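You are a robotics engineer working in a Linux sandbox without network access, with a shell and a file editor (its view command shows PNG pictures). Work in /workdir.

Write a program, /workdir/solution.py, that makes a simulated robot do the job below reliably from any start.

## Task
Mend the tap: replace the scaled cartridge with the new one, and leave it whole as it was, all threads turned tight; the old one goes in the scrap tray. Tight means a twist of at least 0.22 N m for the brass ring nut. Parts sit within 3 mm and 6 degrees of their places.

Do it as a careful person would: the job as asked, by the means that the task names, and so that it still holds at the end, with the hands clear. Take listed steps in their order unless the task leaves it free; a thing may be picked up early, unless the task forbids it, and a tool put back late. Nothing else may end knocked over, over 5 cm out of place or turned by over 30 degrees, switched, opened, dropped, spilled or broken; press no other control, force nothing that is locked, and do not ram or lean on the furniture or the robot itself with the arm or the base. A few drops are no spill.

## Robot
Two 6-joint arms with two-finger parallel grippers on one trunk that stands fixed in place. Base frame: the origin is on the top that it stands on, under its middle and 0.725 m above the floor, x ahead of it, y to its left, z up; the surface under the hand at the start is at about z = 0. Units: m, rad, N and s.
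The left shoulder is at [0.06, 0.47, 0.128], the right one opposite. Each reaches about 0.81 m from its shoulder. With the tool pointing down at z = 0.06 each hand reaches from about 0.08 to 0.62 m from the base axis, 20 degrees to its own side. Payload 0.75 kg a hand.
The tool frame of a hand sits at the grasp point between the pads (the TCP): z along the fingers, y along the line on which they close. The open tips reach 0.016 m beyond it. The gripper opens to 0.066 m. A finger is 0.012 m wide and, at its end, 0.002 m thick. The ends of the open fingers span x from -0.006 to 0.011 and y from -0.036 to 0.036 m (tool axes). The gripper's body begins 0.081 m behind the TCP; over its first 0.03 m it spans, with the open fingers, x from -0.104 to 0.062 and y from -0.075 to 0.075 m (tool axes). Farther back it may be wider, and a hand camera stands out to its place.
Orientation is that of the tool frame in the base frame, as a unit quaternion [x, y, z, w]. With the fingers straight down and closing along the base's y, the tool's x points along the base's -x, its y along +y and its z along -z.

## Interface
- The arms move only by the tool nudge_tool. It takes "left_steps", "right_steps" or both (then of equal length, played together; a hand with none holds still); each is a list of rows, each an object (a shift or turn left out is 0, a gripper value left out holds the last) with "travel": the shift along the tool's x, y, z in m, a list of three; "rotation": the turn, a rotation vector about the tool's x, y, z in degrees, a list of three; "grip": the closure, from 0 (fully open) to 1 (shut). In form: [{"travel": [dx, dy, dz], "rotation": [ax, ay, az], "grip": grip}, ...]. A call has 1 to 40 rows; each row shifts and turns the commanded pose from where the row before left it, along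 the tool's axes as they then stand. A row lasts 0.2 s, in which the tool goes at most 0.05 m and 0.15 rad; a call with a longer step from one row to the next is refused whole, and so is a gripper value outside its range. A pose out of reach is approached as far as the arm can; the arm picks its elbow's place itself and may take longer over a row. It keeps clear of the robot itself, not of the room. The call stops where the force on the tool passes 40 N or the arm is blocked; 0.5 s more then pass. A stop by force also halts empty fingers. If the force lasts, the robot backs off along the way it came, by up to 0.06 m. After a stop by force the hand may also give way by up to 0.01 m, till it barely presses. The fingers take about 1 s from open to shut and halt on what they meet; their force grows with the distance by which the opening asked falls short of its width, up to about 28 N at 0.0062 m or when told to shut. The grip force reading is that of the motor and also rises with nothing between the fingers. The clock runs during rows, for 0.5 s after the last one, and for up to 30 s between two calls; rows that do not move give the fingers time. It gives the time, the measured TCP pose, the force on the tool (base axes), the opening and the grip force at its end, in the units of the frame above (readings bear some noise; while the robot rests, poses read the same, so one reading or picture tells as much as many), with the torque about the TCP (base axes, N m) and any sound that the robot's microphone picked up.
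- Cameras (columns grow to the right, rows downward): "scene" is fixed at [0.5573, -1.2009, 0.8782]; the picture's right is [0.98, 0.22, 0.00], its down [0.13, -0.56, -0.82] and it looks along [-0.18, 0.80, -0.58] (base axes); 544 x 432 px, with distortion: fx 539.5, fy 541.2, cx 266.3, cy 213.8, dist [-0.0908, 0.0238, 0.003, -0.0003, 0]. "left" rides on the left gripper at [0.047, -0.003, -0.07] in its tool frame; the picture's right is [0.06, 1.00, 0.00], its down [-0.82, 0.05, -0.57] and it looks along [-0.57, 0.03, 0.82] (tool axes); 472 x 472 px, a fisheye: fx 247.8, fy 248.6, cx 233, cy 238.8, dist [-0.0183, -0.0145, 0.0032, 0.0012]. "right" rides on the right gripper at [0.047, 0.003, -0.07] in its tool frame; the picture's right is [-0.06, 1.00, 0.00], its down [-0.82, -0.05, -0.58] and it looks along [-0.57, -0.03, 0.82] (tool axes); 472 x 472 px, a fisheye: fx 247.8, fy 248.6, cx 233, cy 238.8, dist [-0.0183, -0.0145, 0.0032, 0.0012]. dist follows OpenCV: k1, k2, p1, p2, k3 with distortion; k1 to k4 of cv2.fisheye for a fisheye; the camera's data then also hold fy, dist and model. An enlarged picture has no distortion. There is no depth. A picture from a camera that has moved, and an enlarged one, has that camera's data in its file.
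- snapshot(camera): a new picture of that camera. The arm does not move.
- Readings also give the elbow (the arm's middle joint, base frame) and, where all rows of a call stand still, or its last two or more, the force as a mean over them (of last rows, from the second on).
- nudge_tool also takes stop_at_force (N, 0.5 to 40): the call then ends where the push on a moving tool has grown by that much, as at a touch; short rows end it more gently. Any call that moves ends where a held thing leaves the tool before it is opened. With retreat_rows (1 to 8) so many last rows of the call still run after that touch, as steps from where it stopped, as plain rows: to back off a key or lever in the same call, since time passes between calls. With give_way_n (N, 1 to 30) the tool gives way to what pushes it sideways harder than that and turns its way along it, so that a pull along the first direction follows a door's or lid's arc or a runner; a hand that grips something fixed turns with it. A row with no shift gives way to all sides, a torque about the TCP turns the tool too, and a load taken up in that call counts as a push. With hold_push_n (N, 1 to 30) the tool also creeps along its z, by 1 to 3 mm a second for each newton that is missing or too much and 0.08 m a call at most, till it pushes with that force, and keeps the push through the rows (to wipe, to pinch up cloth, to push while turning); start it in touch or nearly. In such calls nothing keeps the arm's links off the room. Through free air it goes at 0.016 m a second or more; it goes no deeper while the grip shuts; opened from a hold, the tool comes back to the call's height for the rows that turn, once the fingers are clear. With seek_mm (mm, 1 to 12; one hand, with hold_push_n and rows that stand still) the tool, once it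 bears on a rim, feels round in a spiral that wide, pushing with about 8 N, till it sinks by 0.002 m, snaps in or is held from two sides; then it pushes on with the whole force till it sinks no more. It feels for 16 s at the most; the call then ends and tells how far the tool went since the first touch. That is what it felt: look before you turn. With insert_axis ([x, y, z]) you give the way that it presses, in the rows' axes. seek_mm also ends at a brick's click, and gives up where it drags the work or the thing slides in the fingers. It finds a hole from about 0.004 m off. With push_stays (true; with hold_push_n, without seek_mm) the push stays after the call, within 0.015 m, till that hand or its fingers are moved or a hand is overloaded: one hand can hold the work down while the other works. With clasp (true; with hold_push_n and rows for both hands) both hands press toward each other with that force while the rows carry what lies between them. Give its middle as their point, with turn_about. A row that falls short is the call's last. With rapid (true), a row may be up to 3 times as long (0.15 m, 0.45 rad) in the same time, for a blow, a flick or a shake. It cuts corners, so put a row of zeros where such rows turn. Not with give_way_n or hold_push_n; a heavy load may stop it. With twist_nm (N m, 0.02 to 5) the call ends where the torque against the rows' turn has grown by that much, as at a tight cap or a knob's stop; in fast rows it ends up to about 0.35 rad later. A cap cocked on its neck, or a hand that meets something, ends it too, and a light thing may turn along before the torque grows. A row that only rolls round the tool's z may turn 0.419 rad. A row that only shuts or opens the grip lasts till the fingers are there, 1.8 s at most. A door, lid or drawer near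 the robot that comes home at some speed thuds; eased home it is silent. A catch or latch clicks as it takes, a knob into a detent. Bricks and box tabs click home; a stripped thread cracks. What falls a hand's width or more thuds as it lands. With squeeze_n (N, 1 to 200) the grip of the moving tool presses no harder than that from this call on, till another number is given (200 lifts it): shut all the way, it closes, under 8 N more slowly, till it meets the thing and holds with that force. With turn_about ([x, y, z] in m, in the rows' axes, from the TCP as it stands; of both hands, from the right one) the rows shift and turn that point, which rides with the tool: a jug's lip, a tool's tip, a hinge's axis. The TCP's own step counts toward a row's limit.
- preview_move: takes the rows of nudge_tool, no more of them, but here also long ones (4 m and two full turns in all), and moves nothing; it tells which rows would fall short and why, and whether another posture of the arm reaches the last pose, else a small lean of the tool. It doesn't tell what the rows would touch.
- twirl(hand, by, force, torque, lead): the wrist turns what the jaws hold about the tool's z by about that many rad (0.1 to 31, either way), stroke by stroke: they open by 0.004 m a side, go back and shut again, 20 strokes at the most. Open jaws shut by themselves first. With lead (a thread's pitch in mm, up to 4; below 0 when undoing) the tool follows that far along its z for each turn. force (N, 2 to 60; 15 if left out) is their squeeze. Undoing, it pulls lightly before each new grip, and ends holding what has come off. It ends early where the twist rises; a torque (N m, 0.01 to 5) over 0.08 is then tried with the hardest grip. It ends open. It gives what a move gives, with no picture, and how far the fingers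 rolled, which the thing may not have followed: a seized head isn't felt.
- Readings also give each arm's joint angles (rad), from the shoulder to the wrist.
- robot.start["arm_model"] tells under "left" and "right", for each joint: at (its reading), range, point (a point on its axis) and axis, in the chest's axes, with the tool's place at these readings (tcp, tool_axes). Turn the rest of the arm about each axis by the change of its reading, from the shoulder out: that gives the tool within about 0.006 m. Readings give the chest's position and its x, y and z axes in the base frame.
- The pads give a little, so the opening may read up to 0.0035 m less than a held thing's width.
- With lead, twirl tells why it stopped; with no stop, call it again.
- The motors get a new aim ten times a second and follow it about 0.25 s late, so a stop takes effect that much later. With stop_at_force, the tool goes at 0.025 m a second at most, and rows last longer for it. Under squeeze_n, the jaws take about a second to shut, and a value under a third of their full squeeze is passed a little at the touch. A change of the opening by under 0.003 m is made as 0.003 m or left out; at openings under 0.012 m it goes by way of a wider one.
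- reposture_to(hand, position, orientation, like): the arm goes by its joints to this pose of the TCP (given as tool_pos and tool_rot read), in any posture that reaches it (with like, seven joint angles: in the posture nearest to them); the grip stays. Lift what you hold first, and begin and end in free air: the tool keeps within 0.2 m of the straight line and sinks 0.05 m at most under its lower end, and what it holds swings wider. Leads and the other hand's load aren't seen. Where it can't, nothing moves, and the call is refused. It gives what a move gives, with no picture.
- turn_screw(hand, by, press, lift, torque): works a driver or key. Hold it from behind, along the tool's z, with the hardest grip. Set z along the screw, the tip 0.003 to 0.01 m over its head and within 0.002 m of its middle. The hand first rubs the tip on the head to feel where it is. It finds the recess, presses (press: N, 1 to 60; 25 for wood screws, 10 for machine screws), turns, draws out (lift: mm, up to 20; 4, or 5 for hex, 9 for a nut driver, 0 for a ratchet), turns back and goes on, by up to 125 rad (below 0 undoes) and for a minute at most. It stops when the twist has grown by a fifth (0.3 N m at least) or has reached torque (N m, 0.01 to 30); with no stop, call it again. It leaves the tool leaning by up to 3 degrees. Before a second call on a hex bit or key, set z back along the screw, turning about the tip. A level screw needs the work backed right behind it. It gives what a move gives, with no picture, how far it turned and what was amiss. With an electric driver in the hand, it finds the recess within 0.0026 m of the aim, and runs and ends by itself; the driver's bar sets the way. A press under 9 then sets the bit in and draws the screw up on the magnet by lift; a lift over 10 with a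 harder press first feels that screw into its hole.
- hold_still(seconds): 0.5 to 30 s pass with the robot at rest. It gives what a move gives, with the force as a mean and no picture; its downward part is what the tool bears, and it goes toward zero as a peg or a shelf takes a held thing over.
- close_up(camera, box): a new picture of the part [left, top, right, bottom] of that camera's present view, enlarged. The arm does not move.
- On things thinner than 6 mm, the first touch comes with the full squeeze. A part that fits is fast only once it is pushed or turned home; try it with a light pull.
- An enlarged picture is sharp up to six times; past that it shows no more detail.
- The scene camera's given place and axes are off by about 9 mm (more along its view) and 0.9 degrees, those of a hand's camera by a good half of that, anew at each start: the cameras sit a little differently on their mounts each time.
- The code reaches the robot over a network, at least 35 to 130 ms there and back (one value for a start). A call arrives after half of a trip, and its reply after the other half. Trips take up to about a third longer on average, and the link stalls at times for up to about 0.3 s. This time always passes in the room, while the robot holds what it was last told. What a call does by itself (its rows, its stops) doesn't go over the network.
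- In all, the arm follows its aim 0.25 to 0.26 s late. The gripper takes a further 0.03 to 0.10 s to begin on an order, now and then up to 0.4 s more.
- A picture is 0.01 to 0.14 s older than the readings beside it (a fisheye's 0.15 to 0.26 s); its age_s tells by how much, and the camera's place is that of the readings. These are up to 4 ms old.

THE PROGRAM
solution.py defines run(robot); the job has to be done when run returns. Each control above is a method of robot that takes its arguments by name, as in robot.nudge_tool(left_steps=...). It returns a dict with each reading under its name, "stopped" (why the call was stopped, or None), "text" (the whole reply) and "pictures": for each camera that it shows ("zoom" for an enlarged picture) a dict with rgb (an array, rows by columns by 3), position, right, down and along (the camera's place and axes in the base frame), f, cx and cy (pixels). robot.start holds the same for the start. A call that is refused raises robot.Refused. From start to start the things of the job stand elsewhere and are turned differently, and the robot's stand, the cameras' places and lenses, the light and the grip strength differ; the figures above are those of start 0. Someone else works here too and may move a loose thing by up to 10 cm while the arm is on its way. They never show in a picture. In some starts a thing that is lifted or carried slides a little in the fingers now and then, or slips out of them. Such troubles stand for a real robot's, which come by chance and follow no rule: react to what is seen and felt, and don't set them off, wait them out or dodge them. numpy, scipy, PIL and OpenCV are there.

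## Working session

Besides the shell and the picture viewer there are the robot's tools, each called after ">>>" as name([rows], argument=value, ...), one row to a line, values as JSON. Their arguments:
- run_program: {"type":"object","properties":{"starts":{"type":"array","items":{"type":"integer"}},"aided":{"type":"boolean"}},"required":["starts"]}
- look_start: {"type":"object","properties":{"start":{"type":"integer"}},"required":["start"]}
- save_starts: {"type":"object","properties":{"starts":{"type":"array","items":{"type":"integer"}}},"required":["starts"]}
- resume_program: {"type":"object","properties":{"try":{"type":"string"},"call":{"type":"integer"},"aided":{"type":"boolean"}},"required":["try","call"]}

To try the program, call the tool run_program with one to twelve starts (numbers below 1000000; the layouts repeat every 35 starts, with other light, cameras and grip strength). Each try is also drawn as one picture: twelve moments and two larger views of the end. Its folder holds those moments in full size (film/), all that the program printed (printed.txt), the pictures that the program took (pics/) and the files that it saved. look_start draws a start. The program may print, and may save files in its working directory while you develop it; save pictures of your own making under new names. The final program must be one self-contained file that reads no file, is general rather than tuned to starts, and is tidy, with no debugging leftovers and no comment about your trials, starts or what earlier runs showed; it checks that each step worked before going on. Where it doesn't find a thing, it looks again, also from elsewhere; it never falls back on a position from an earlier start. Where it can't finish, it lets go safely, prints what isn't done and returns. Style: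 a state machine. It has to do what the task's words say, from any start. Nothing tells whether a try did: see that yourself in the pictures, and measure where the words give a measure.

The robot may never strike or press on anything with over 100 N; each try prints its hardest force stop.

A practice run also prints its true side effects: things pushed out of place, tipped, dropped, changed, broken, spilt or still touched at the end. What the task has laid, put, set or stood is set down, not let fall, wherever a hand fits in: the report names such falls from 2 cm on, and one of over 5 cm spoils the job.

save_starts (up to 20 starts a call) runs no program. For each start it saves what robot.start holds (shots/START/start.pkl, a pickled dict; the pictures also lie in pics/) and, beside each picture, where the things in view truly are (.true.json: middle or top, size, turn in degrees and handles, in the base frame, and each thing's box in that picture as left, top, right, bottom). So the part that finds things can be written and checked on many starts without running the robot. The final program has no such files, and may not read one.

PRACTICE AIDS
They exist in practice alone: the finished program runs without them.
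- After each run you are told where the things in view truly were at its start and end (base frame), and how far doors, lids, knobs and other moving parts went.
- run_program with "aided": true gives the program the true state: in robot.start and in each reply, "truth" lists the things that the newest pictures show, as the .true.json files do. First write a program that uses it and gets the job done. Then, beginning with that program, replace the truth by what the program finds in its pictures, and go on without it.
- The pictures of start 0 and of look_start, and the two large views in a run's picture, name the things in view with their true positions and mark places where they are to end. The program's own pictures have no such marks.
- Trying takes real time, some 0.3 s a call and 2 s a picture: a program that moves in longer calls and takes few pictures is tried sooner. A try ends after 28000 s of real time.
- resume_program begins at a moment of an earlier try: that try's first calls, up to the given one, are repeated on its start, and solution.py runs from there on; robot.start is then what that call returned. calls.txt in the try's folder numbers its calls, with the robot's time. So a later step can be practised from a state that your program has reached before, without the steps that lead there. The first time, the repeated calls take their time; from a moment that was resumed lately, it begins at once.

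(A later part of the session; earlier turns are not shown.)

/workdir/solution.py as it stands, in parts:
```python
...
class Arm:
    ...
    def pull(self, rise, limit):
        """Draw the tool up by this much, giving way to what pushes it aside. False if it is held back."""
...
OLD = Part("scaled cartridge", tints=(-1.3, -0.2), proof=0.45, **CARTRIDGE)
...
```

```bash
cd /workdir; ls runs/045_start106; sed -n '1,3p;500,512p' runs/045_start106/calls.txt | cut -c1-260; for s in $(seq 102 113); do echo "$s $(grep -c . runs/045_start$s/calls.txt) $(grep -ciE 'left the tool' runs/045_start$s/calls.txt) $(ls runs/045_start$s/pics | grep -c png)"; done
```

```text
calls.txt
film
film.png
pics
printed.txt
solution.py
1 3.1 s nudge_tool
2 3.2 s snapshot
3 5.0 s nudge_tool
500 754.6 s nudge_tool
501 755.9 s nudge_tool
502 757.3 s nudge_tool
503 758.6 s nudge_tool
504 760.0 s nudge_tool
505 761.4 s nudge_tool
506 763.0 s nudge_tool
507 772.4 s nudge_tool
508 780.9 s nudge_tool
509 783.1 s nudge_tool
510 784.0 s nudge_tool
511 785.6 s nudge_tool
512 789.1 s nudge_tool
102 789 0 80
103 760 0 87
104 738 0 74
105 745 0 102
106 725 0 74
107 729 0 75
108 725 0 79
109 727 0 74
110 778 0 75
111 780 0 81
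112 735 0 74
113 761 0 83
```

View /workdir/runs/045_start112/film.png

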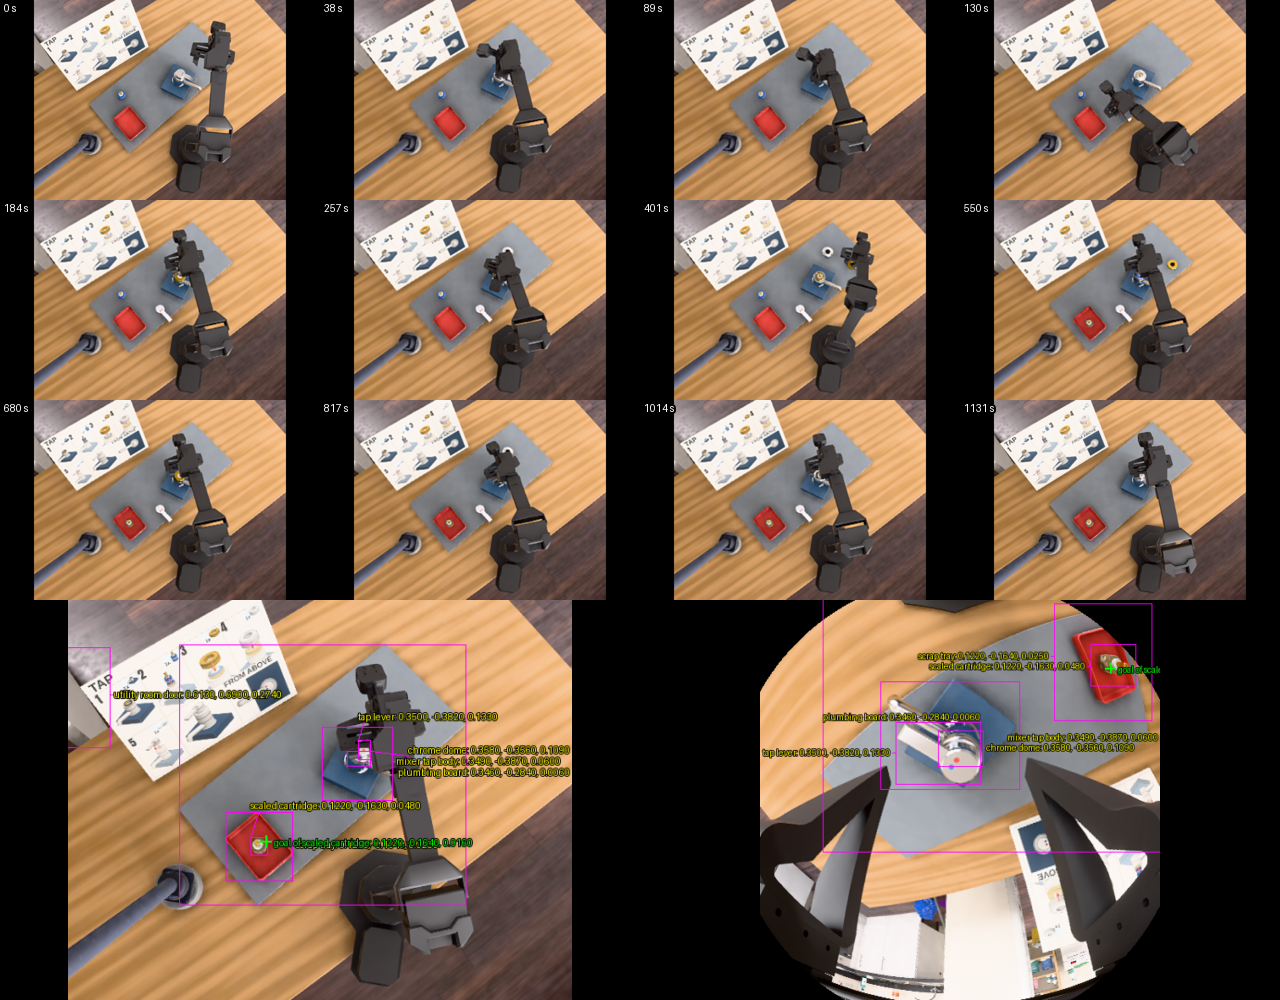

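```bash
cd /workdir && cat tools/mont.py; for s in 105 103 113 111 102 108; do python tools/mont.py pics/u$s.png 13 130 $(ls runs/045_start$s/pics/*.png | tail -n +16); done
```

```text
import sys,cv2,numpy as np
# mont.py out cols cellw files...
out,cols,w=sys.argv[1],int(sys.argv[2]),int(sys.argv[3])
ims=[]
for f in sys.argv[4:]:
    im=cv2.imread(f); s=w/im.shape[1]
    im=cv2.resize(im,(w,int(round(im.shape[0]*s))),interpolation=cv2.INTER_AREA if s<1 else cv2.INTER_CUBIC)
    p=f.split('/'); lab=(p[1][-14:] if len(p)>2 else '')+'/'+p[-1][:-4]
    cv2.putText(im,lab,(2,12),0,0.4,(0,0,0),3);cv2.putText(im,lab,(2,12),0,0.4,(0,255,255),1)
    ims.append(im)
h=max(i.shape[0] for i in ims)
ims=[np.vstack([i,np.zeros((h-i.shape[0],w,3),np.uint8)]) for i in ims]
while len(ims)%cols: ims.append(np.zeros_like(ims[0]))
cv2.imwrite(out,np.vstack([np.hstack(ims[i:i+cols]) for i in range(0,len(ims),cols)]))
```

View /workdir/pics/u105.png

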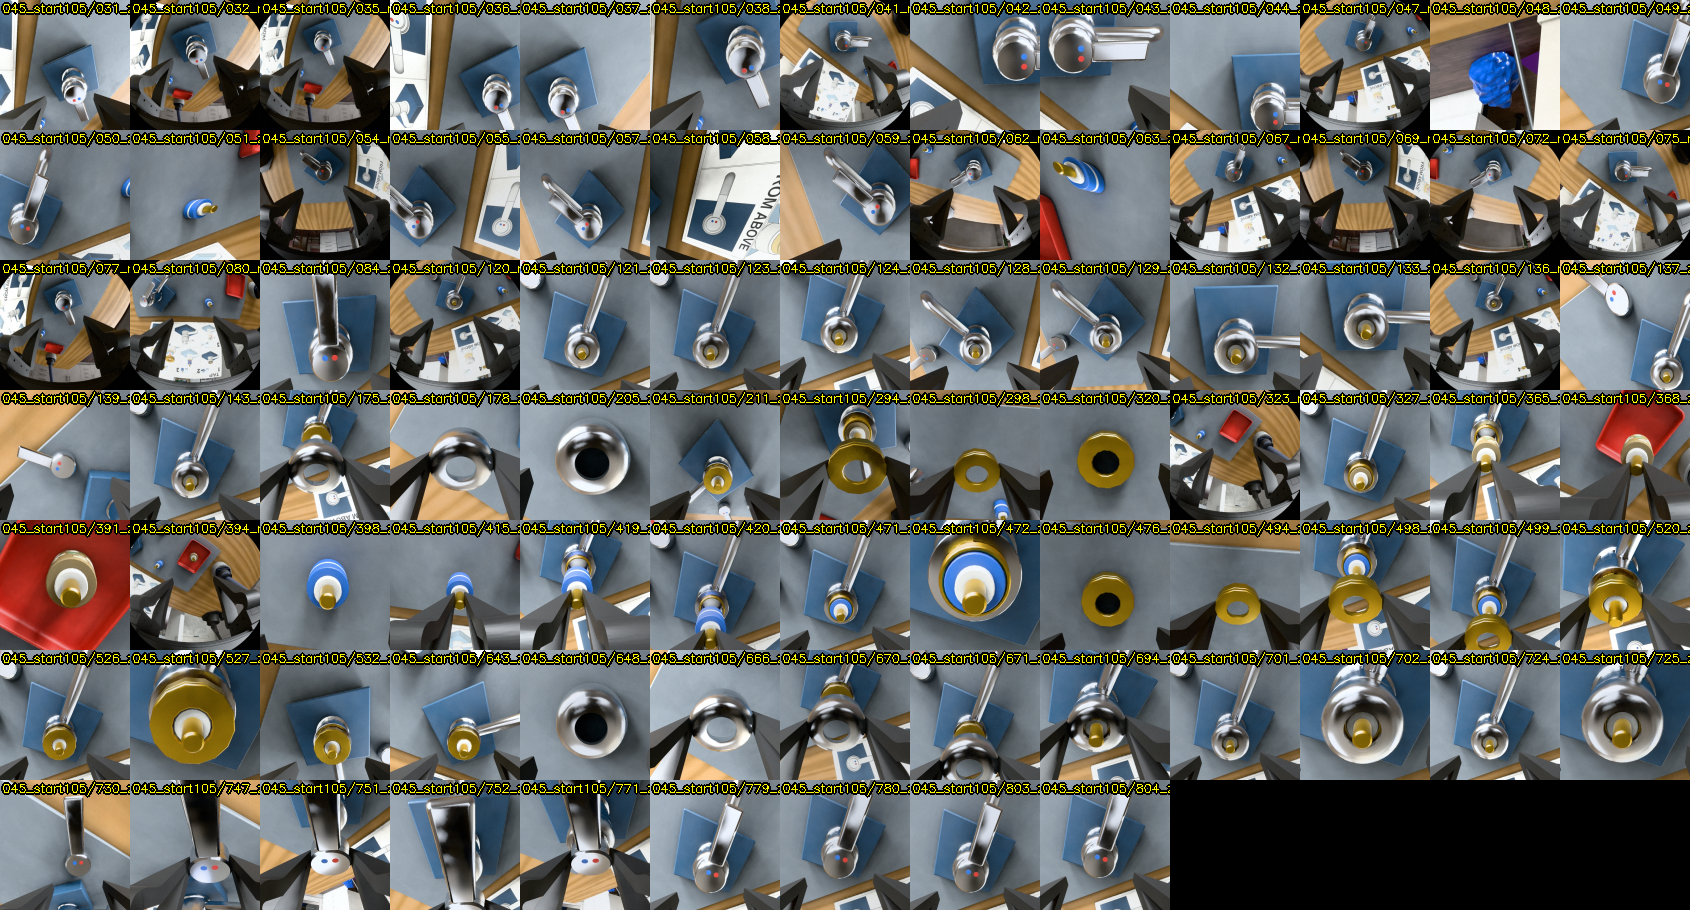

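View /workdir/pics/u103.png

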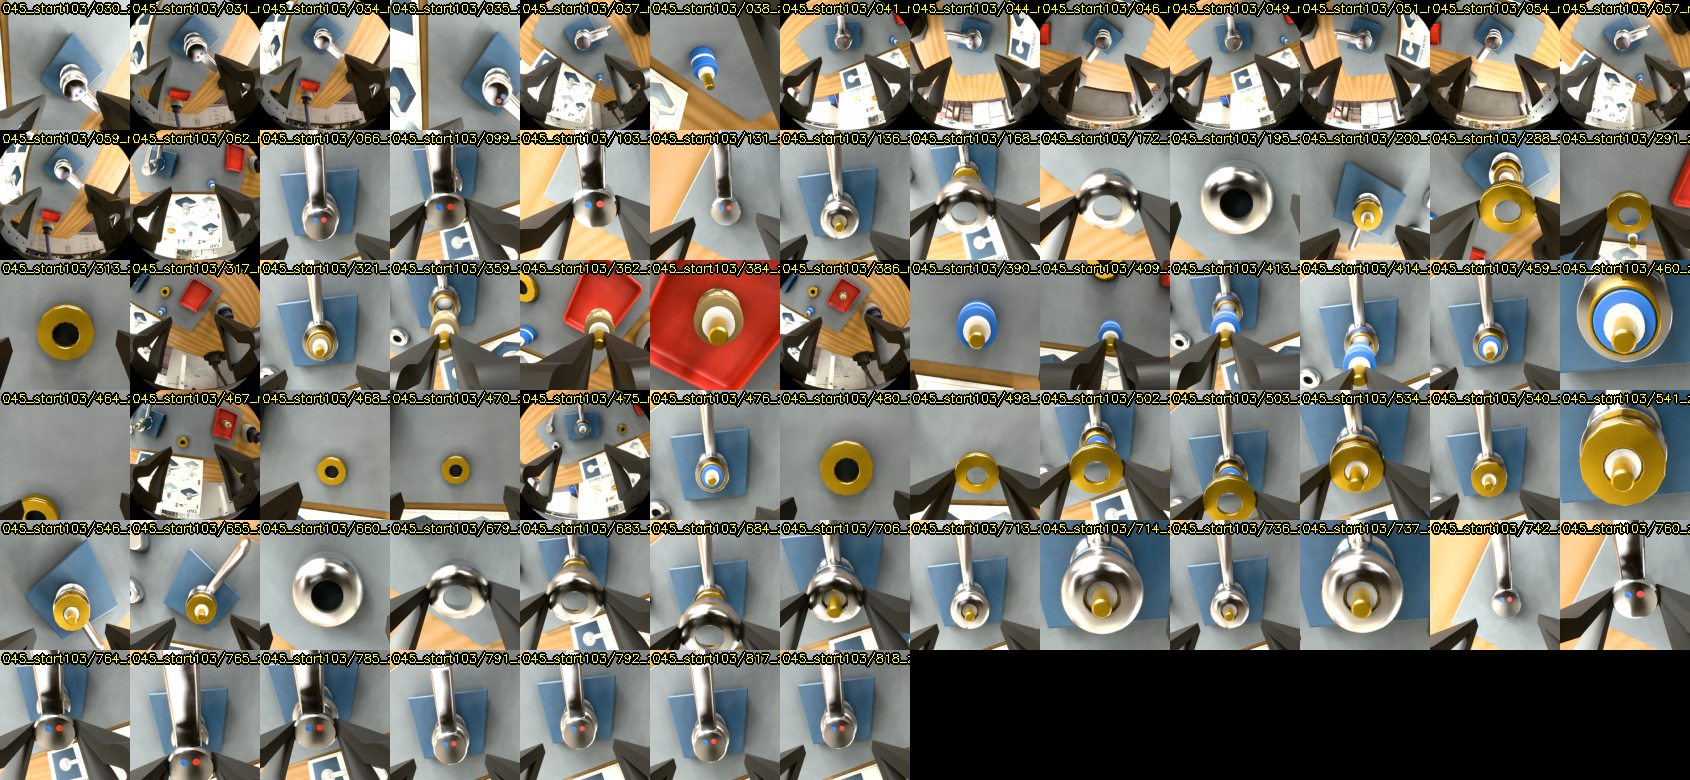

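View /workdir/pics/u113.png

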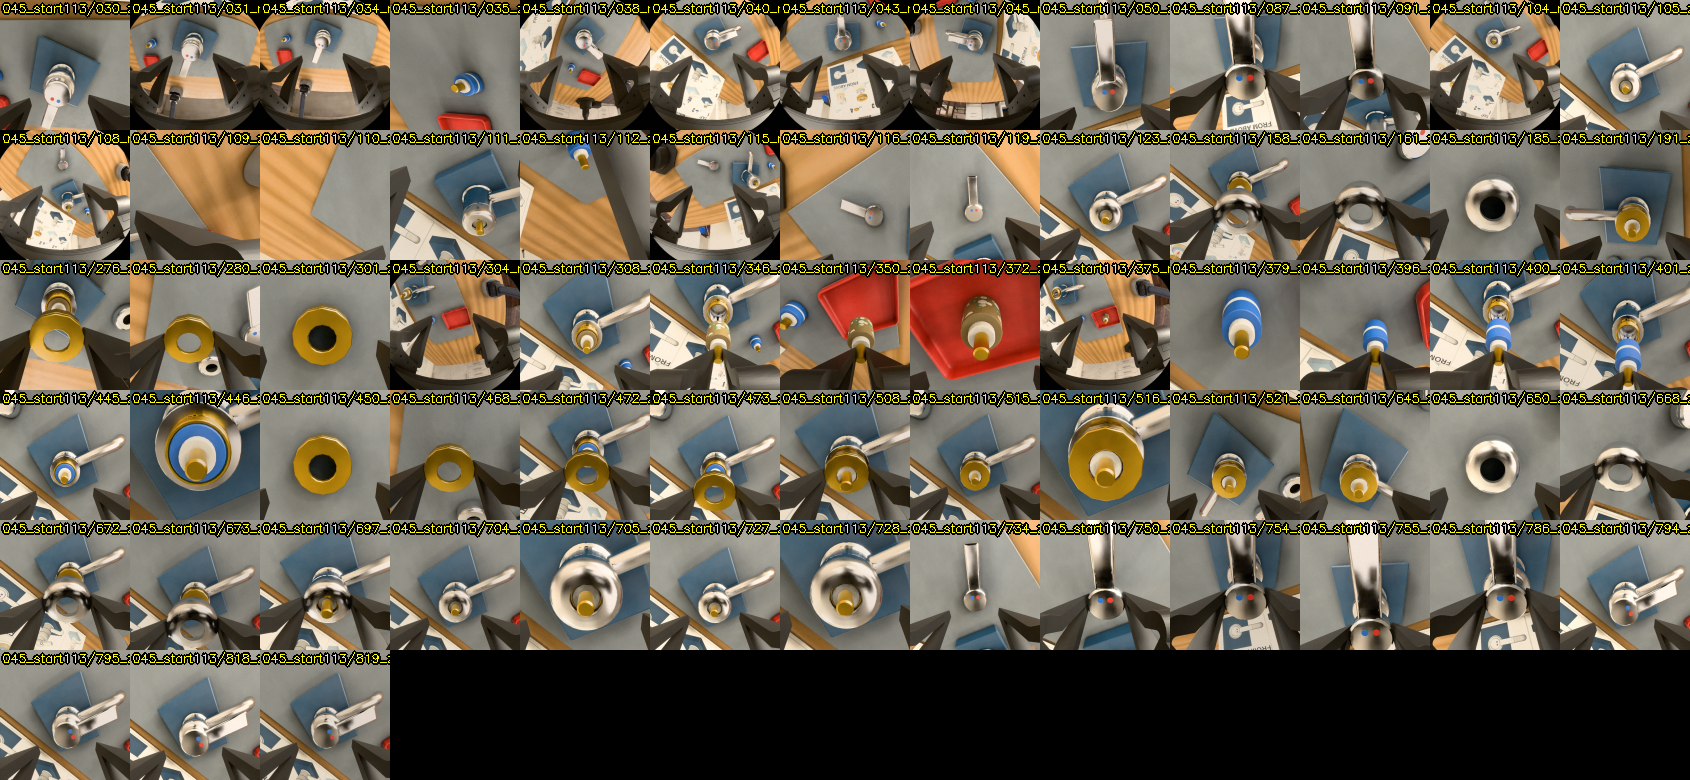

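View /workdir/pics/u111.png

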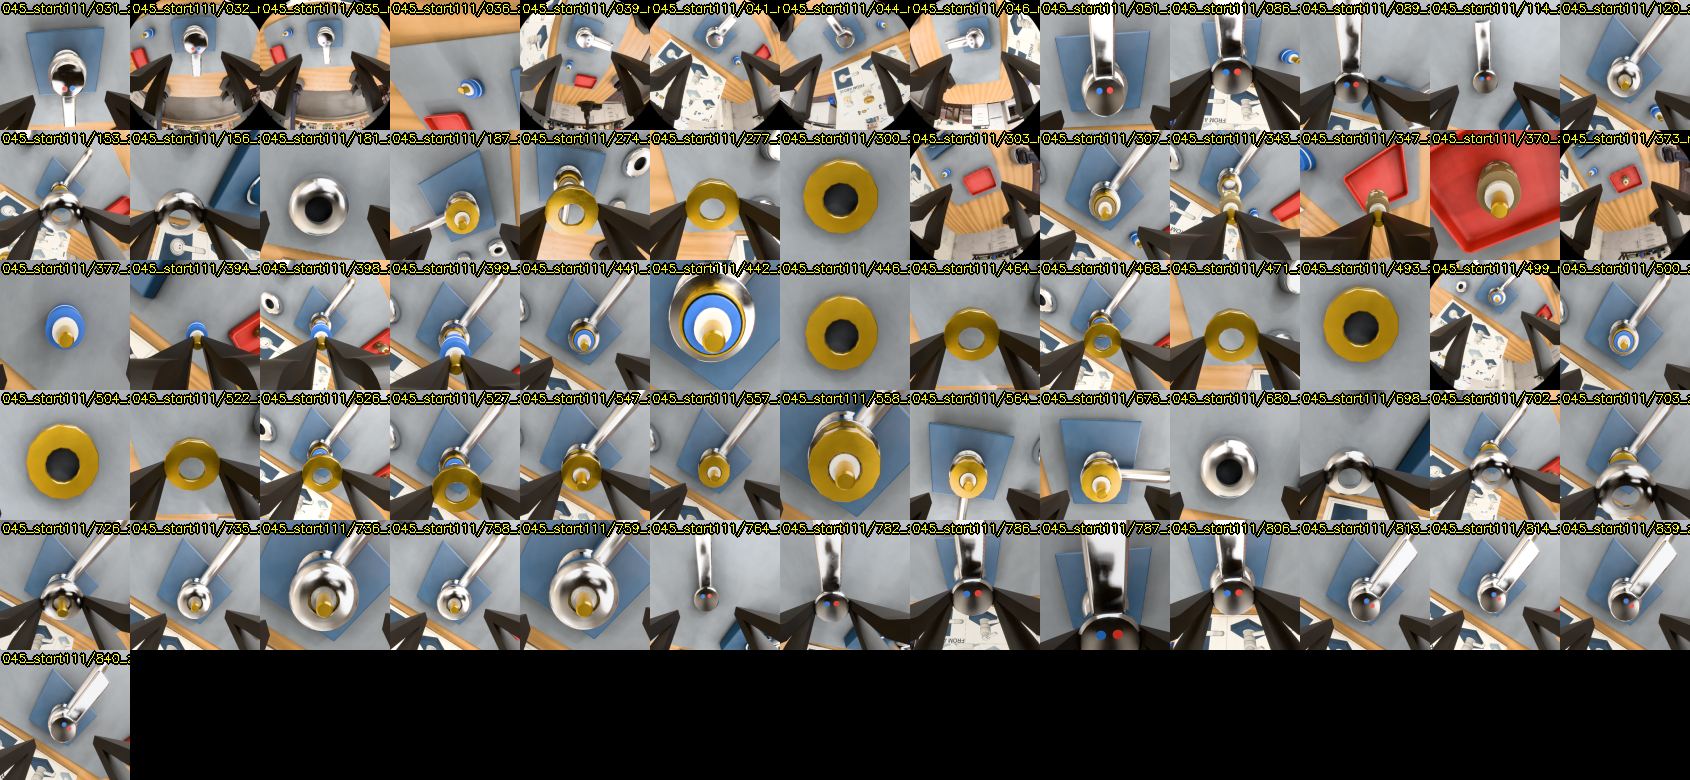

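View /workdir/pics/u102.png

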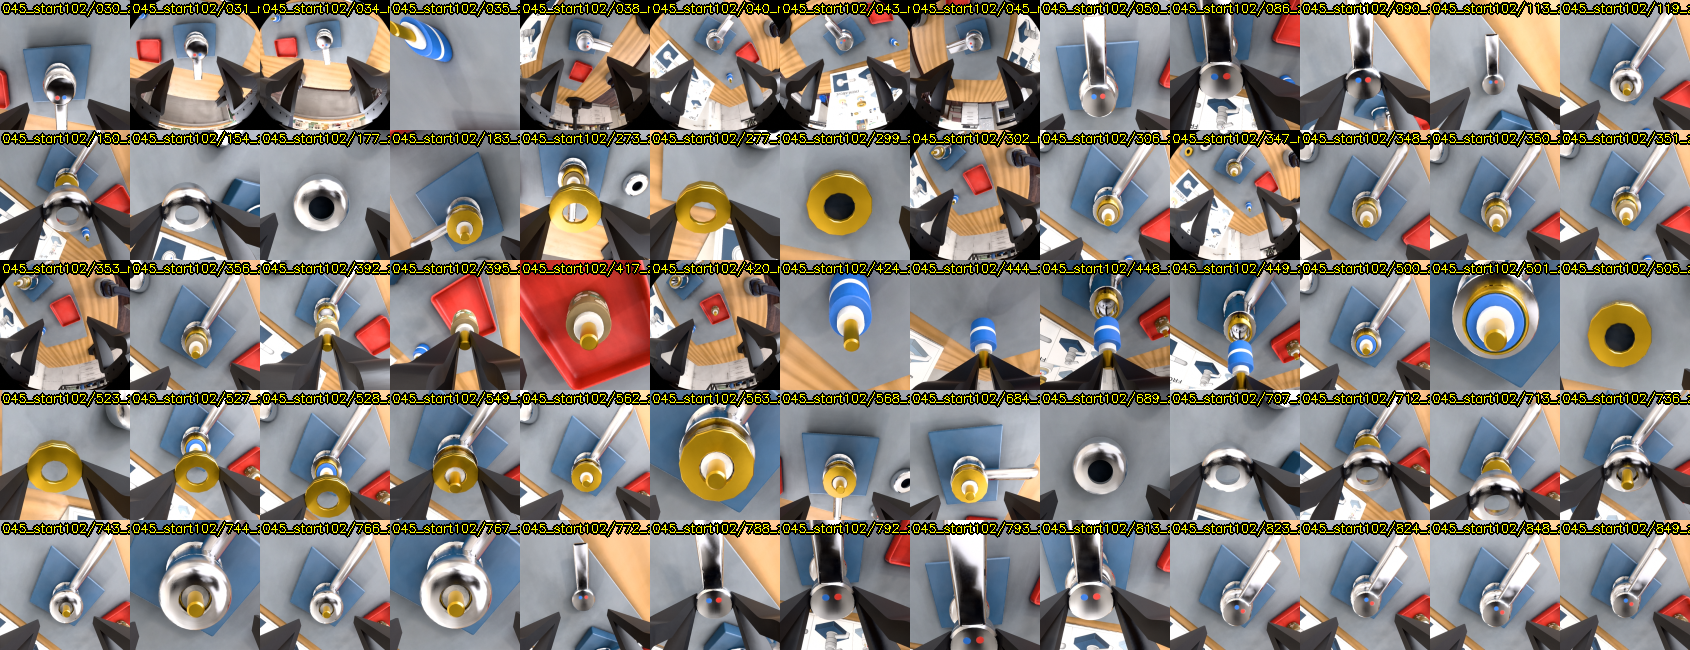

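View /workdir/pics/u108.png

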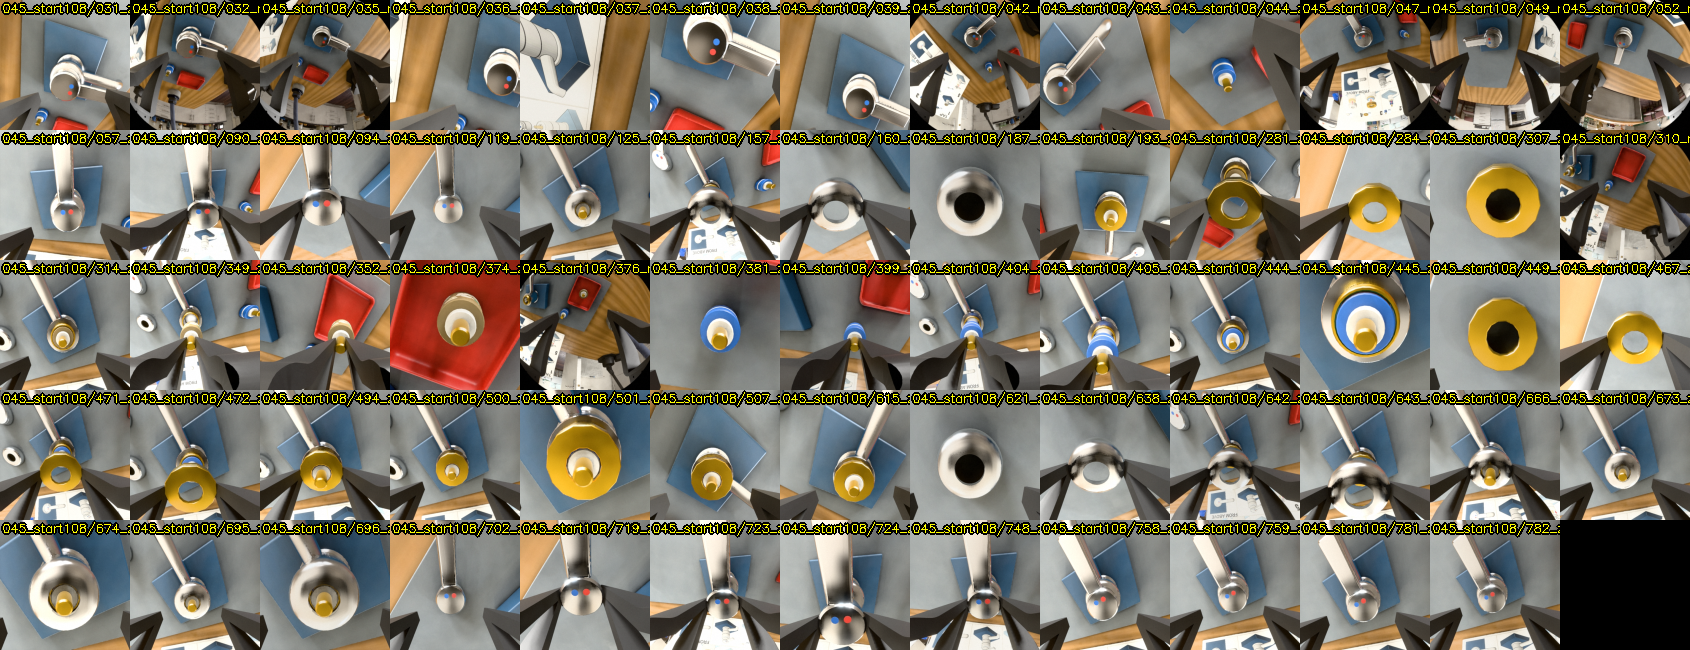

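```bash
cd /workdir && cp solution.py final_045.py
```

```text
(no output)
```

>>> run_program(starts=[114,115,116,117,118,119,120,121,122,123,124,125])

```text
start 114: the program ran to its end; ended at 1156 s after 774 calls; force stops 0; side effects: none; picture: runs/046_start114/film.png
truly, at the start (base frame, m): mixer tap body middle [0.253, -0.25, 0.06], turned -103.0 degrees; new cartridge middle [0.297, -0.114, 0.044], turned -52.0 degrees; chrome dome middle [0.284, -0.257, 0.109], turned -103.0 degrees; tap lever middle [0.258, -0.251, 0.133], turned -103.0 degrees; scrap tray top [0.261, 0.066, 0.016], turned -88.0 degrees; plumbing board middle [0.32, -0.182, 0.006], turned -88.0 degrees; tap leaflet middle [0.595, -0.15, 0.133], turned -90.0 degrees
truly, at the end (base frame, m): mixer tap body middle [0.253, -0.251, 0.06], turned -103.0 degrees; new cartridge middle [0.284, -0.258, 0.105], turned -73.0 degrees; chrome dome middle [0.284, -0.258, 0.109], turned -102.0 degrees; tap lever middle [0.258, -0.252, 0.133], turned -103.0 degrees; scaled cartridge middle [0.263, 0.064, 0.048], turned -77.0 degrees; scrap tray top [0.261, 0.066, 0.016], turned -88.0 degrees; plumbing board middle [0.32, -0.182, 0.006], turned -88.0 degrees; tap leaflet middle [0.595, -0.15, 0.133], turned -90.0 degrees; scrap tray middle [0.261, 0.066, 0.025], turned -88.0 degrees
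The tap is mended, and the scaled cartridge is in the scrap tray.

start 115: the program ran to its end; ended at 1091 s after 719 calls; force stops 0; side effects: none; picture: runs/046_start115/film.png
truly, at the start (base frame, m): mixer tap body middle [0.287, -0.265, 0.06], turned -64.0 degrees; new cartridge middle [0.378, -0.065, 0.044], turned -159.0 degrees; chrome dome middle [0.316, -0.252, 0.109], turned -64.0 degrees; tap lever middle [0.291, -0.263, 0.133], turned -64.0 degrees; scrap tray top [0.236, 0.077, 0.016], turned -87.0 degrees; plumbing board middle [0.3, -0.17, 0.006], turned -87.0 degrees; tap leaflet middle [0.597, -0.119, 0.133], turned -89.0 degrees
truly, at the end (base frame, m): mixer tap body middle [0.287, -0.266, 0.06], turned -64.0 degrees; new cartridge middle [0.315, -0.252, 0.105], turned -170.0 degrees; chrome dome middle [0.315, -0.252, 0.109], turned -67.0 degrees; tap lever middle [0.291, -0.264, 0.133], turned -62.0 degrees; scaled cartridge middle [0.238, 0.077, 0.048], turned -32.0 degrees; scrap tray top [0.236, 0.077, 0.016], turned -87.0 degrees; plumbing board middle [0.3, -0.17, 0.006], turned -87.0 degrees; tap leaflet middle [0.597, -0.119, 0.133], turned -89.0 degrees; scrap tray middle [0.236, 0.077, 0.025], turned -87.0 degrees
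The tap is mended, and the scaled cartridge is in the scrap tray.

start 116: the program ran to its end; ended at 1066 s after 718 calls; force stops 0; side effects: none; picture: runs/046_start116/film.png
truly, at the start (base frame, m): mixer tap body middle [0.233, -0.312, 0.06], turned -40.0 degrees; new cartridge middle [0.259, -0.093, 0.044], turned 173.0 degrees; chrome dome middle [0.254, -0.287, 0.109], turned -40.0 degrees; tap lever middle [0.236, -0.308, 0.133], turned -40.0 degrees; scrap tray top [0.1, -0.123, 0.016], turned -46.0 degrees; utility room door lever middle [0.416, 0.479, 0.296], turned to -0.0 degrees (shut 0.0, open 40.0); plumbing board middle [0.31, -0.267, 0.006], turned -46.0 degrees; utility room door middle [0.613, 0.69, 0.274], turned to 88.0 degrees (shut 0.0, open 100.0); scrap tray middle [0.1, -0.123, 0.025], turned -46.0 degrees
truly, at the end (base frame, m): mixer tap body middle [0.233, -0.312, 0.06], turned -40.0 degrees; new cartridge middle [0.253, -0.288, 0.105], turned 154.0 degrees; chrome dome middle [0.253, -0.288, 0.109], turned -37.0 degrees; tap lever middle [0.236, -0.309, 0.133], turned -39.0 degrees; scaled cartridge middle [0.099, -0.126, 0.048], turned 2.0 degrees; scrap tray top [0.1, -0.123, 0.016], turned -46.0 degrees; utility room door lever middle [0.416, 0.479, 0.296], turned to -0.0 degrees (shut 0.0, open 40.0); plumbing board middle [0.31, -0.267, 0.006], turned -46.0 degrees; scrap tray middle [0.1, -0.123, 0.025], turned -46.0 degrees; utility room door middle [0.613, 0.69, 0.274], turned to 88.0 degrees (shut 0.0, open 100.0); tap leaflet middle [0.506, -0.039, 0.133], turned -51.0 degrees
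truly, parts that move: utility room door lever turns from 0 (shut) to 40 (open) degrees: -0 at the start, -0 to -0 on the way, -0 at the end; utility room door turns from 0 (shut) to 100 (open) degrees: 88 at the start, 88 to 88 on the way, 88 at the end
The tap is mended, and the scaled cartridge is in the scrap tray.

start 117: the program ran to its end; ended at 1125 s after 744 calls; force stops 0; side effects: none; picture: runs/046_start117/film.png
truly, at the start (base frame, m): mixer tap body middle [0.329, -0.095, 0.06], turned -71.0 degrees; new cartridge middle [0.379, 0.077, 0.044], turned -97.0 degrees; chrome dome middle [0.359, -0.084, 0.109], turned -71.0 degrees; tap lever middle [0.333, -0.093, 0.133], turned -71.0 degrees; scrap tray top [0.235, 0.097, 0.016], turned -114.0 degrees; scrap tray middle [0.235, 0.097, 0.025], turned -114.0 degrees; plumbing board middle [0.307, -0.076, 0.006], turned -88.0 degrees; tap leaflet middle [0.591, -0.031, 0.133], turned -93.0 degrees
truly, at the end (base frame, m): mixer tap body middle [0.328, -0.095, 0.06], turned -71.0 degrees; new cartridge middle [0.358, -0.085, 0.105], turned -104.0 degrees; chrome dome middle [0.358, -0.085, 0.109], turned -69.0 degrees; tap lever middle [0.333, -0.095, 0.133], turned -69.0 degrees; scaled cartridge middle [0.235, 0.093, 0.048], turned -50.0 degrees; scrap tray top [0.234, 0.096, 0.016], turned -114.0 degrees; plumbing board middle [0.307, -0.077, 0.006], turned -88.0 degrees; tap leaflet middle [0.591, -0.031, 0.133], turned -93.0 degrees; scrap tray middle [0.234, 0.096, 0.025], turned -114.0 degrees
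The tap is mended, and the scaled cartridge is in the scrap tray.

start 118: the program ran to its end; ended at 1131 s after 753 calls; force stops 0; side effects: none; picture: runs/046_start118/film.png
truly, at the start (base frame, m): mixer tap body middle [0.356, -0.282, 0.06], turned -97.0 degrees; new cartridge middle [0.283, -0.133, 0.044], turned -124.0 degrees; chrome dome middle [0.387, -0.285, 0.109], turned -97.0 degrees; tap lever middle [0.36, -0.282, 0.133], turned -97.0 degrees; scrap tray top [0.135, -0.115, 0.016], turned -50.0 degrees; utility room door lever middle [0.416, 0.479, 0.296], turned to -0.0 degrees (shut 0.0, open 40.0); plumbing board middle [0.333, -0.276, 0.006], turned -50.0 degrees; utility room door middle [0.613, 0.69, 0.274], turned to 88.0 degrees (shut 0.0, open 100.0); scrap tray middle [0.135, -0.115, 0.025], turned -50.0 degrees
truly, at the end (base frame, m): mixer tap body middle [0.355, -0.282, 0.06], turned -97.0 degrees; new cartridge middle [0.387, -0.286, 0.105], turned -135.0 degrees; chrome dome middle [0.387, -0.286, 0.109], turned -103.0 degrees; tap lever middle [0.36, -0.283, 0.133], turned -96.0 degrees; scaled cartridge middle [0.134, -0.117, 0.048], turned -47.0 degrees; scrap tray top [0.134, -0.115, 0.016], turned -50.0 degrees; utility room door lever middle [0.416, 0.479, 0.296], turned to -0.0 degrees (shut 0.0, open 40.0); plumbing board middle [0.332, -0.276, 0.006], turned -50.0 degrees; utility room door middle [0.613, 0.69, 0.274], turned to 88.0 degrees (shut 0.0, open 100.0); tap leaflet middle [0.503, -0.017, 0.133], turned -47.0 degrees; scrap tray middle [0.134, -0.115, 0.025], turned -50.0 degrees
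truly, parts that move: utility room door lever turns from 0 (shut) to 40 (open) degrees: -0 at the start, -0 to -0 on the way, -0 at the end; utility room door turns from 0 (shut) to 100 (open) degrees: 88 at the start, 88 to 88 on the way, 88 at the end
The tap is mended, and the scaled cartridge is in the scrap tray.

start 119: the program ran to its end; ended at 1171 s after 782 calls; force stops 0; side effects: none; picture: runs/046_start119/film.png
truly, at the start (base frame, m): mixer tap body middle [0.307, -0.158, 0.06], turned -68.0 degrees; new cartridge middle [0.335, -0.015, 0.044], turned -108.0 degrees; chrome dome middle [0.336, -0.147, 0.109], turned -68.0 degrees; tap lever middle [0.311, -0.157, 0.133], turned -68.0 degrees; scrap tray top [0.264, 0.107, 0.016], turned -89.0 degrees; plumbing board middle [0.318, -0.142, 0.006], turned -89.0 degrees; tap leaflet middle [0.596, -0.172, 0.133], turned -91.0 degrees; scrap tray middle [0.264, 0.107, 0.025], turned -89.0 degrees
truly, at the end (base frame, m): mixer tap body middle [0.307, -0.159, 0.06], turned -68.0 degrees; new cartridge middle [0.336, -0.147, 0.105], turned -118.0 degrees; chrome dome middle [0.336, -0.147, 0.109], turned -68.0 degrees; tap lever middle [0.311, -0.157, 0.133], turned -67.0 degrees; scaled cartridge middle [0.262, 0.101, 0.048], turned -49.0 degrees; scrap tray top [0.263, 0.107, 0.016], turned -89.0 degrees; plumbing board middle [0.318, -0.142, 0.006], turned -89.0 degrees; tap leaflet middle [0.596, -0.172, 0.133], turned -91.0 degrees; scrap tray middle [0.263, 0.107, 0.025], turned -89.0 degrees
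The tap is mended, and the scaled cartridge is in the scrap tray.

start 120: the program ran to its end; ended at 1099 s after 732 calls; force stops 0; side effects: none; picture: runs/046_start120/film.png
truly, at the start (base frame, m): mixer tap body middle [0.332, -0.266, 0.06], turned -62.0 degrees; new cartridge middle [0.219, -0.143, 0.044], turned 22.0 degrees; chrome dome middle [0.36, -0.251, 0.109], turned -62.0 degrees; tap lever middle [0.336, -0.264, 0.133], turned -62.0 degrees; scrap tray top [0.107, -0.12, 0.016], turned -47.0 degrees; utility room door lever middle [0.416, 0.479, 0.296], turned to -0.0 degrees (shut 0.0, open 40.0); plumbing board middle [0.315, -0.267, 0.006], turned -47.0 degrees; utility room door middle [0.613, 0.69, 0.274], turned to 88.0 degrees (shut 0.0, open 100.0)
truly, at the end (base frame, m): mixer tap body middle [0.332, -0.266, 0.06], turned -62.0 degrees; chrome dome middle [0.359, -0.251, 0.109], turned -68.0 degrees; tap lever middle [0.336, -0.263, 0.133], turned -62.0 degrees; scaled cartridge middle [0.107, -0.119, 0.048], turned -16.0 degrees; scrap tray top [0.107, -0.12, 0.016], turned -47.0 degrees; utility room door lever middle [0.416, 0.479, 0.296], turned to -0.0 degrees (shut 0.0, open 40.0); plumbing board middle [0.315, -0.267, 0.006], turned -47.0 degrees; utility room door middle [0.613, 0.69, 0.274], turned to 88.0 degrees (shut 0.0, open 100.0); scrap tray middle [0.107, -0.12, 0.025], turned -47.0 degrees; tap leaflet middle [0.454, 0.024, 0.133], turned -48.0 degrees
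truly, parts that move: utility room door lever turns from 0 (shut) to 40 (open) degrees: -0 at the start, -0 to -0 on the way, -0 at the end; utility room door turns from 0 (shut) to 100 (open) degrees: 88 at the start, 88 to 88 on the way, 88 at the end
The tap is mended, and the scaled cartridge is in the scrap tray.

start 121: the program ran to its end; ended at 1763 s after 1247 calls; force stops 0; side effects: none; picture: runs/046_start121/film.png
truly, at the start (base frame, m): mixer tap body middle [0.323, -0.27, 0.06], turned -66.0 degrees; new cartridge middle [0.249, -0.086, 0.044], turned -167.0 degrees; chrome dome middle [0.352, -0.257, 0.109], turned -66.0 degrees; tap lever middle [0.327, -0.268, 0.133], turned -66.0 degrees; scrap tray top [0.112, -0.119, 0.016], turned -45.0 degrees; utility room door lever middle [0.416, 0.479, 0.296], turned to -0.0 degrees (shut 0.0, open 40.0); plumbing board middle [0.324, -0.259, 0.006], turned -45.0 degrees; utility room door middle [0.613, 0.69, 0.274], turned to 88.0 degrees (shut 0.0, open 100.0); scrap tray middle [0.112, -0.119, 0.025], turned -45.0 degrees; tap leaflet middle [0.532, -0.044, 0.133], turned -43.0 degrees
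truly, at the end (base frame, m): mixer tap body middle [0.321, -0.271, 0.06], turned -67.0 degrees; new cartridge middle [0.35, -0.259, 0.105], turned 165.0 degrees; chrome dome middle [0.35, -0.259, 0.109], turned 7.0 degrees; tap lever middle [0.326, -0.269, 0.133], turned -66.0 degrees; scaled cartridge middle [0.112, -0.118, 0.048], turned -20.0 degrees; scrap tray top [0.111, -0.119, 0.016], turned -45.0 degrees; utility room door lever middle [0.416, 0.479, 0.296], turned to -0.0 degrees (shut 0.0, open 40.0); plumbing board middle [0.324, -0.26, 0.006], turned -45.0 degrees; utility room door middle [0.613, 0.69, 0.274], turned to 88.0 degrees (shut 0.0, open 100.0); scrap tray middle [0.111, -0.119, 0.025], turned -45.0 degrees; tap leaflet middle [0.532, -0.044, 0.133], turned -43.0 degrees
truly, parts that move: utility room door lever turns from 0 (shut) to 40 (open) degrees: -0 at the start, -0 to -0 on the way, -0 at the end; utility room door turns from 0 (shut) to 100 (open) degrees: 88 at the start, 88 to 88 on the way, 88 at the end
The tap is mended, and the scaled cartridge is in the scrap tray.

start 122: the program ran to its end; ended at 1112 s after 729 calls; force stops 0; side effects: none; picture: runs/046_start122/film.png
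truly, at the start (base frame, m): mixer tap body middle [0.39, -0.328, 0.06], turned -22.0 degrees; new cartridge middle [0.297, -0.225, 0.044], turned -74.0 degrees; chrome dome middle [0.401, -0.299, 0.109], turned -22.0 degrees; tap lever middle [0.391, -0.324, 0.133], turned -22.0 degrees; scrap tray top [0.117, -0.149, 0.016], turned -42.0 degrees; utility room door lever middle [0.416, 0.479, 0.296], turned to -0.0 degrees (shut 0.0, open 40.0); plumbing board middle [0.335, -0.281, 0.006], turned -42.0 degrees; utility room door middle [0.613, 0.69, 0.274], turned to 88.0 degrees (shut 0.0, open 100.0); scrap tray middle [0.117, -0.149, 0.025], turned -42.0 degrees; tap leaflet middle [0.502, -0.042, 0.133], turned -46.0 degrees
truly, at the end (base frame, m): mixer tap body middle [0.389, -0.329, 0.06], turned -22.0 degrees; chrome dome middle [0.401, -0.299, 0.109], turned -2.0 degrees; tap lever middle [0.391, -0.324, 0.133], turned -22.0 degrees; scaled cartridge middle [0.116, -0.151, 0.048], turned 30.0 degrees; scrap tray top [0.116, -0.149, 0.016], turned -42.0 degrees; utility room door lever middle [0.416, 0.479, 0.296], turned to -0.0 degrees (shut 0.0, open 40.0); plumbing board middle [0.335, -0.281, 0.006], turned -42.0 degrees; utility room door middle [0.613, 0.69, 0.274], turned to 88.0 degrees (shut 0.0, open 100.0); tap leaflet middle [0.502, -0.042, 0.133], turned -46.0 degrees; scrap tray middle [0.116, -0.149, 0.025], turned -42.0 degrees
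truly, parts that move: utility room door lever turns from 0 (shut) to 40 (open) degrees: -0 at the start, -0 to -0 on the way, -0 at the end; utility room door turns from 0 (shut) to 100 (open) degrees: 88 at the start, 88 to 88 on the way, 88 at the end
The tap is mended, and the scaled cartridge is in the scrap tray.

start 123: the program ran to its end; ended at 1130 s after 746 calls; force stops 0; side effects: none; picture: runs/046_start123/film.png
truly, at the start (base frame, m): mixer tap body middle [0.404, -0.318, 0.06], turned -94.0 degrees; new cartridge middle [0.253, -0.185, 0.044], turned -34.0 degrees; chrome dome middle [0.436, -0.32, 0.109], turned -94.0 degrees; tap lever middle [0.409, -0.319, 0.133], turned -94.0 degrees; scrap tray top [0.131, -0.115, 0.016], turned -44.0 degrees; utility room door lever middle [0.416, 0.479, 0.296], turned to -0.0 degrees (shut 0.0, open 40.0); plumbing board middle [0.345, -0.253, 0.006], turned -44.0 degrees; utility room door middle [0.613, 0.69, 0.274], turned to 88.0 degrees (shut 0.0, open 100.0); tap leaflet middle [0.571, -0.08, 0.133], turned -44.0 degrees
truly, at the end (base frame, m): mixer tap body middle [0.404, -0.318, 0.06], turned -94.0 degrees; chrome dome middle [0.435, -0.321, 0.109], turned -92.0 degrees; tap lever middle [0.408, -0.319, 0.133], turned -93.0 degrees; scaled cartridge middle [0.132, -0.113, 0.048], turned -38.0 degrees; scrap tray top [0.131, -0.115, 0.016], turned -44.0 degrees; utility room door lever middle [0.416, 0.479, 0.296], turned to -0.0 degrees (shut 0.0, open 40.0); plumbing board middle [0.345, -0.253, 0.006], turned -44.0 degrees; utility room door middle [0.613, 0.69, 0.274], turned to 88.0 degrees (shut 0.0, open 100.0); tap leaflet middle [0.571, -0.08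, 0.133], turned -44.0 degrees; scrap tray middle [0.131, -0.115, 0.025], turned -44.0 degrees
truly, parts that move: utility room door lever turns from 0 (shut) to 40 (open) degrees: -0 at the start, -0 to -0 on the way, -0 at the end; utility room door turns from 0 (shut) to 100 (open) degrees: 88 at the start, 88 to 88 on the way, 88 at the end
The tap is mended, and the scaled cartridge is in the scrap tray.

start 124: the program ran to its end; ended at 1118 s after 735 calls; force stops 0; side effects: none; picture: runs/046_start124/film.png
truly, at the start (base frame, m): mixer tap body middle [0.369, -0.319, 0.06], turned -59.0 degrees; new cartridge middle [0.257, -0.081, 0.044], turned 135.0 degrees; chrome dome middle [0.396, -0.303, 0.109], turned -59.0 degrees; tap lever middle [0.373, -0.316, 0.133], turned -59.0 degrees; scrap tray top [0.127, -0.117, 0.016], turned -50.0 degrees; utility room door lever middle [0.416, 0.479, 0.296], turned to -0.0 degrees (shut 0.0, open 40.0); utility room door middle [0.613, 0.69, 0.274], turned to 88.0 degrees (shut 0.0, open 100.0); plumbing board middle [0.325, -0.277, 0.006], turned -50.0 degrees
truly, at the end (base frame, m): mixer tap body middle [0.368, -0.319, 0.06], turned -59.0 degrees; chrome dome middle [0.396, -0.303, 0.109], turned -56.0 degrees; tap lever middle [0.372, -0.317, 0.133], turned -59.0 degrees; scaled cartridge middle [0.128, -0.117, 0.048], turned -3.0 degrees; scrap tray top [0.126, -0.117, 0.016], turned -50.0 degrees; utility room door lever middle [0.416, 0.479, 0.296], turned to -0.0 degrees (shut 0.0, open 40.0); plumbing board middle [0.324, -0.278, 0.006], turned -50.0 degrees; utility room door middle [0.613, 0.69, 0.274], turned to 88.0 degrees (shut 0.0, open 100.0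); tap leaflet middle [0.576, -0.096, 0.133], turned -44.0 degrees; scrap tray middle [0.126, -0.117, 0.025], turned -50.0 degrees
truly, parts that move: utility room door lever turns from 0 (shut) to 40 (open) degrees: -0 at the start, -0 to -0 on the way, -0 at the end; utility room door turns from 0 (shut) to 100 (open) degrees: 88 at the start, 88 to 88 on the way, 88 at the end
The tap is mended, and the scaled cartridge is in the scrap tray.

start 125: the program ran to its end; ended at 1135 s after 734 calls; force stops 0; side effects: none; picture: runs/046_start125/film.png
truly, at the start (base frame, m): mixer tap body middle [0.334, -0.348, 0.06], turned -21.0 degrees; new cartridge middle [0.379, -0.154, 0.044], turned 11.0 degrees; chrome dome middle [0.345, -0.319, 0.109], turned -21.0 degrees; tap lever middle [0.336, -0.344, 0.133], turned -21.0 degrees; scrap tray top [0.165, -0.164, 0.016], turned -98.0 degrees; utility room door lever middle [0.416, 0.479, 0.296], turned to -0.0 degrees (shut 0.0, open 40.0); plumbing board middle [0.359, -0.271, 0.006], turned -48.0 degrees; utility room door middle [0.613, 0.69, 0.274], turned to 88.0 degrees (shut 0.0, open 100.0); scrap tray middle [0.165, -0.164, 0.025], turned -98.0 degrees
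truly, at the end (base frame, m): mixer tap body middle [0.333, -0.348, 0.06], turned -21.0 degrees; new cartridge middle [0.345, -0.319, 0.105], turned -6.0 degrees; chrome dome middle [0.344, -0.319, 0.109], turned -17.0 degrees; tap lever middle [0.335, -0.344, 0.133], turned -21.0 degrees; scaled cartridge middle [0.165, -0.165, 0.048], turned 20.0 degrees; scrap tray top [0.164, -0.163, 0.016], turned -98.0 degrees; utility room door lever middle [0.416, 0.479, 0.296], turned to -0.0 degrees (shut 0.0, open 40.0); plumbing board middle [0.358, -0.271, 0.006], turned -48.0 degrees; scrap tray middle [0.164, -0.163, 0.025], turned -98.0 degrees; utility room door middle [0.613, 0.69, 0.274], turned to 88.0 degrees (shut 0.0, open 100.0); tap leaflet middle [0.547, -0.053, 0.133], turned -46.0 degrees
truly, parts that move: utility room door lever turns from 0 (shut) to 40 (open) degrees: -0 at the start, -0 to -0 on the way, -0 at the end; utility room door turns from 0 (shut) to 100 (open) degrees: 88 at the start, 88 to 88 on the way, 88 at the end
The tap is mended, and the scaled cartridge is in the scrap tray.
```

```bash
cd /workdir; for s in $(seq 114 125); do echo -n "$s:$(ls runs/046_start$s/pics | grep -c png) "; done; sed -i "s|lab=(p\[1\]\[-14:\] if len(p)>2 else '')|lab=(p[1][-3:] if len(p)>2 else '')|" tools/mont.py; python tools/mont.py pics/u121.png 15 110 $(ls runs/046_start121/pics/*.png | sort -V | tail -n +24)
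```

```text
114:84 115:74 116:74 117:74 118:80 119:74 120:74 121:150 122:74 123:80 124:81 125:74 
```

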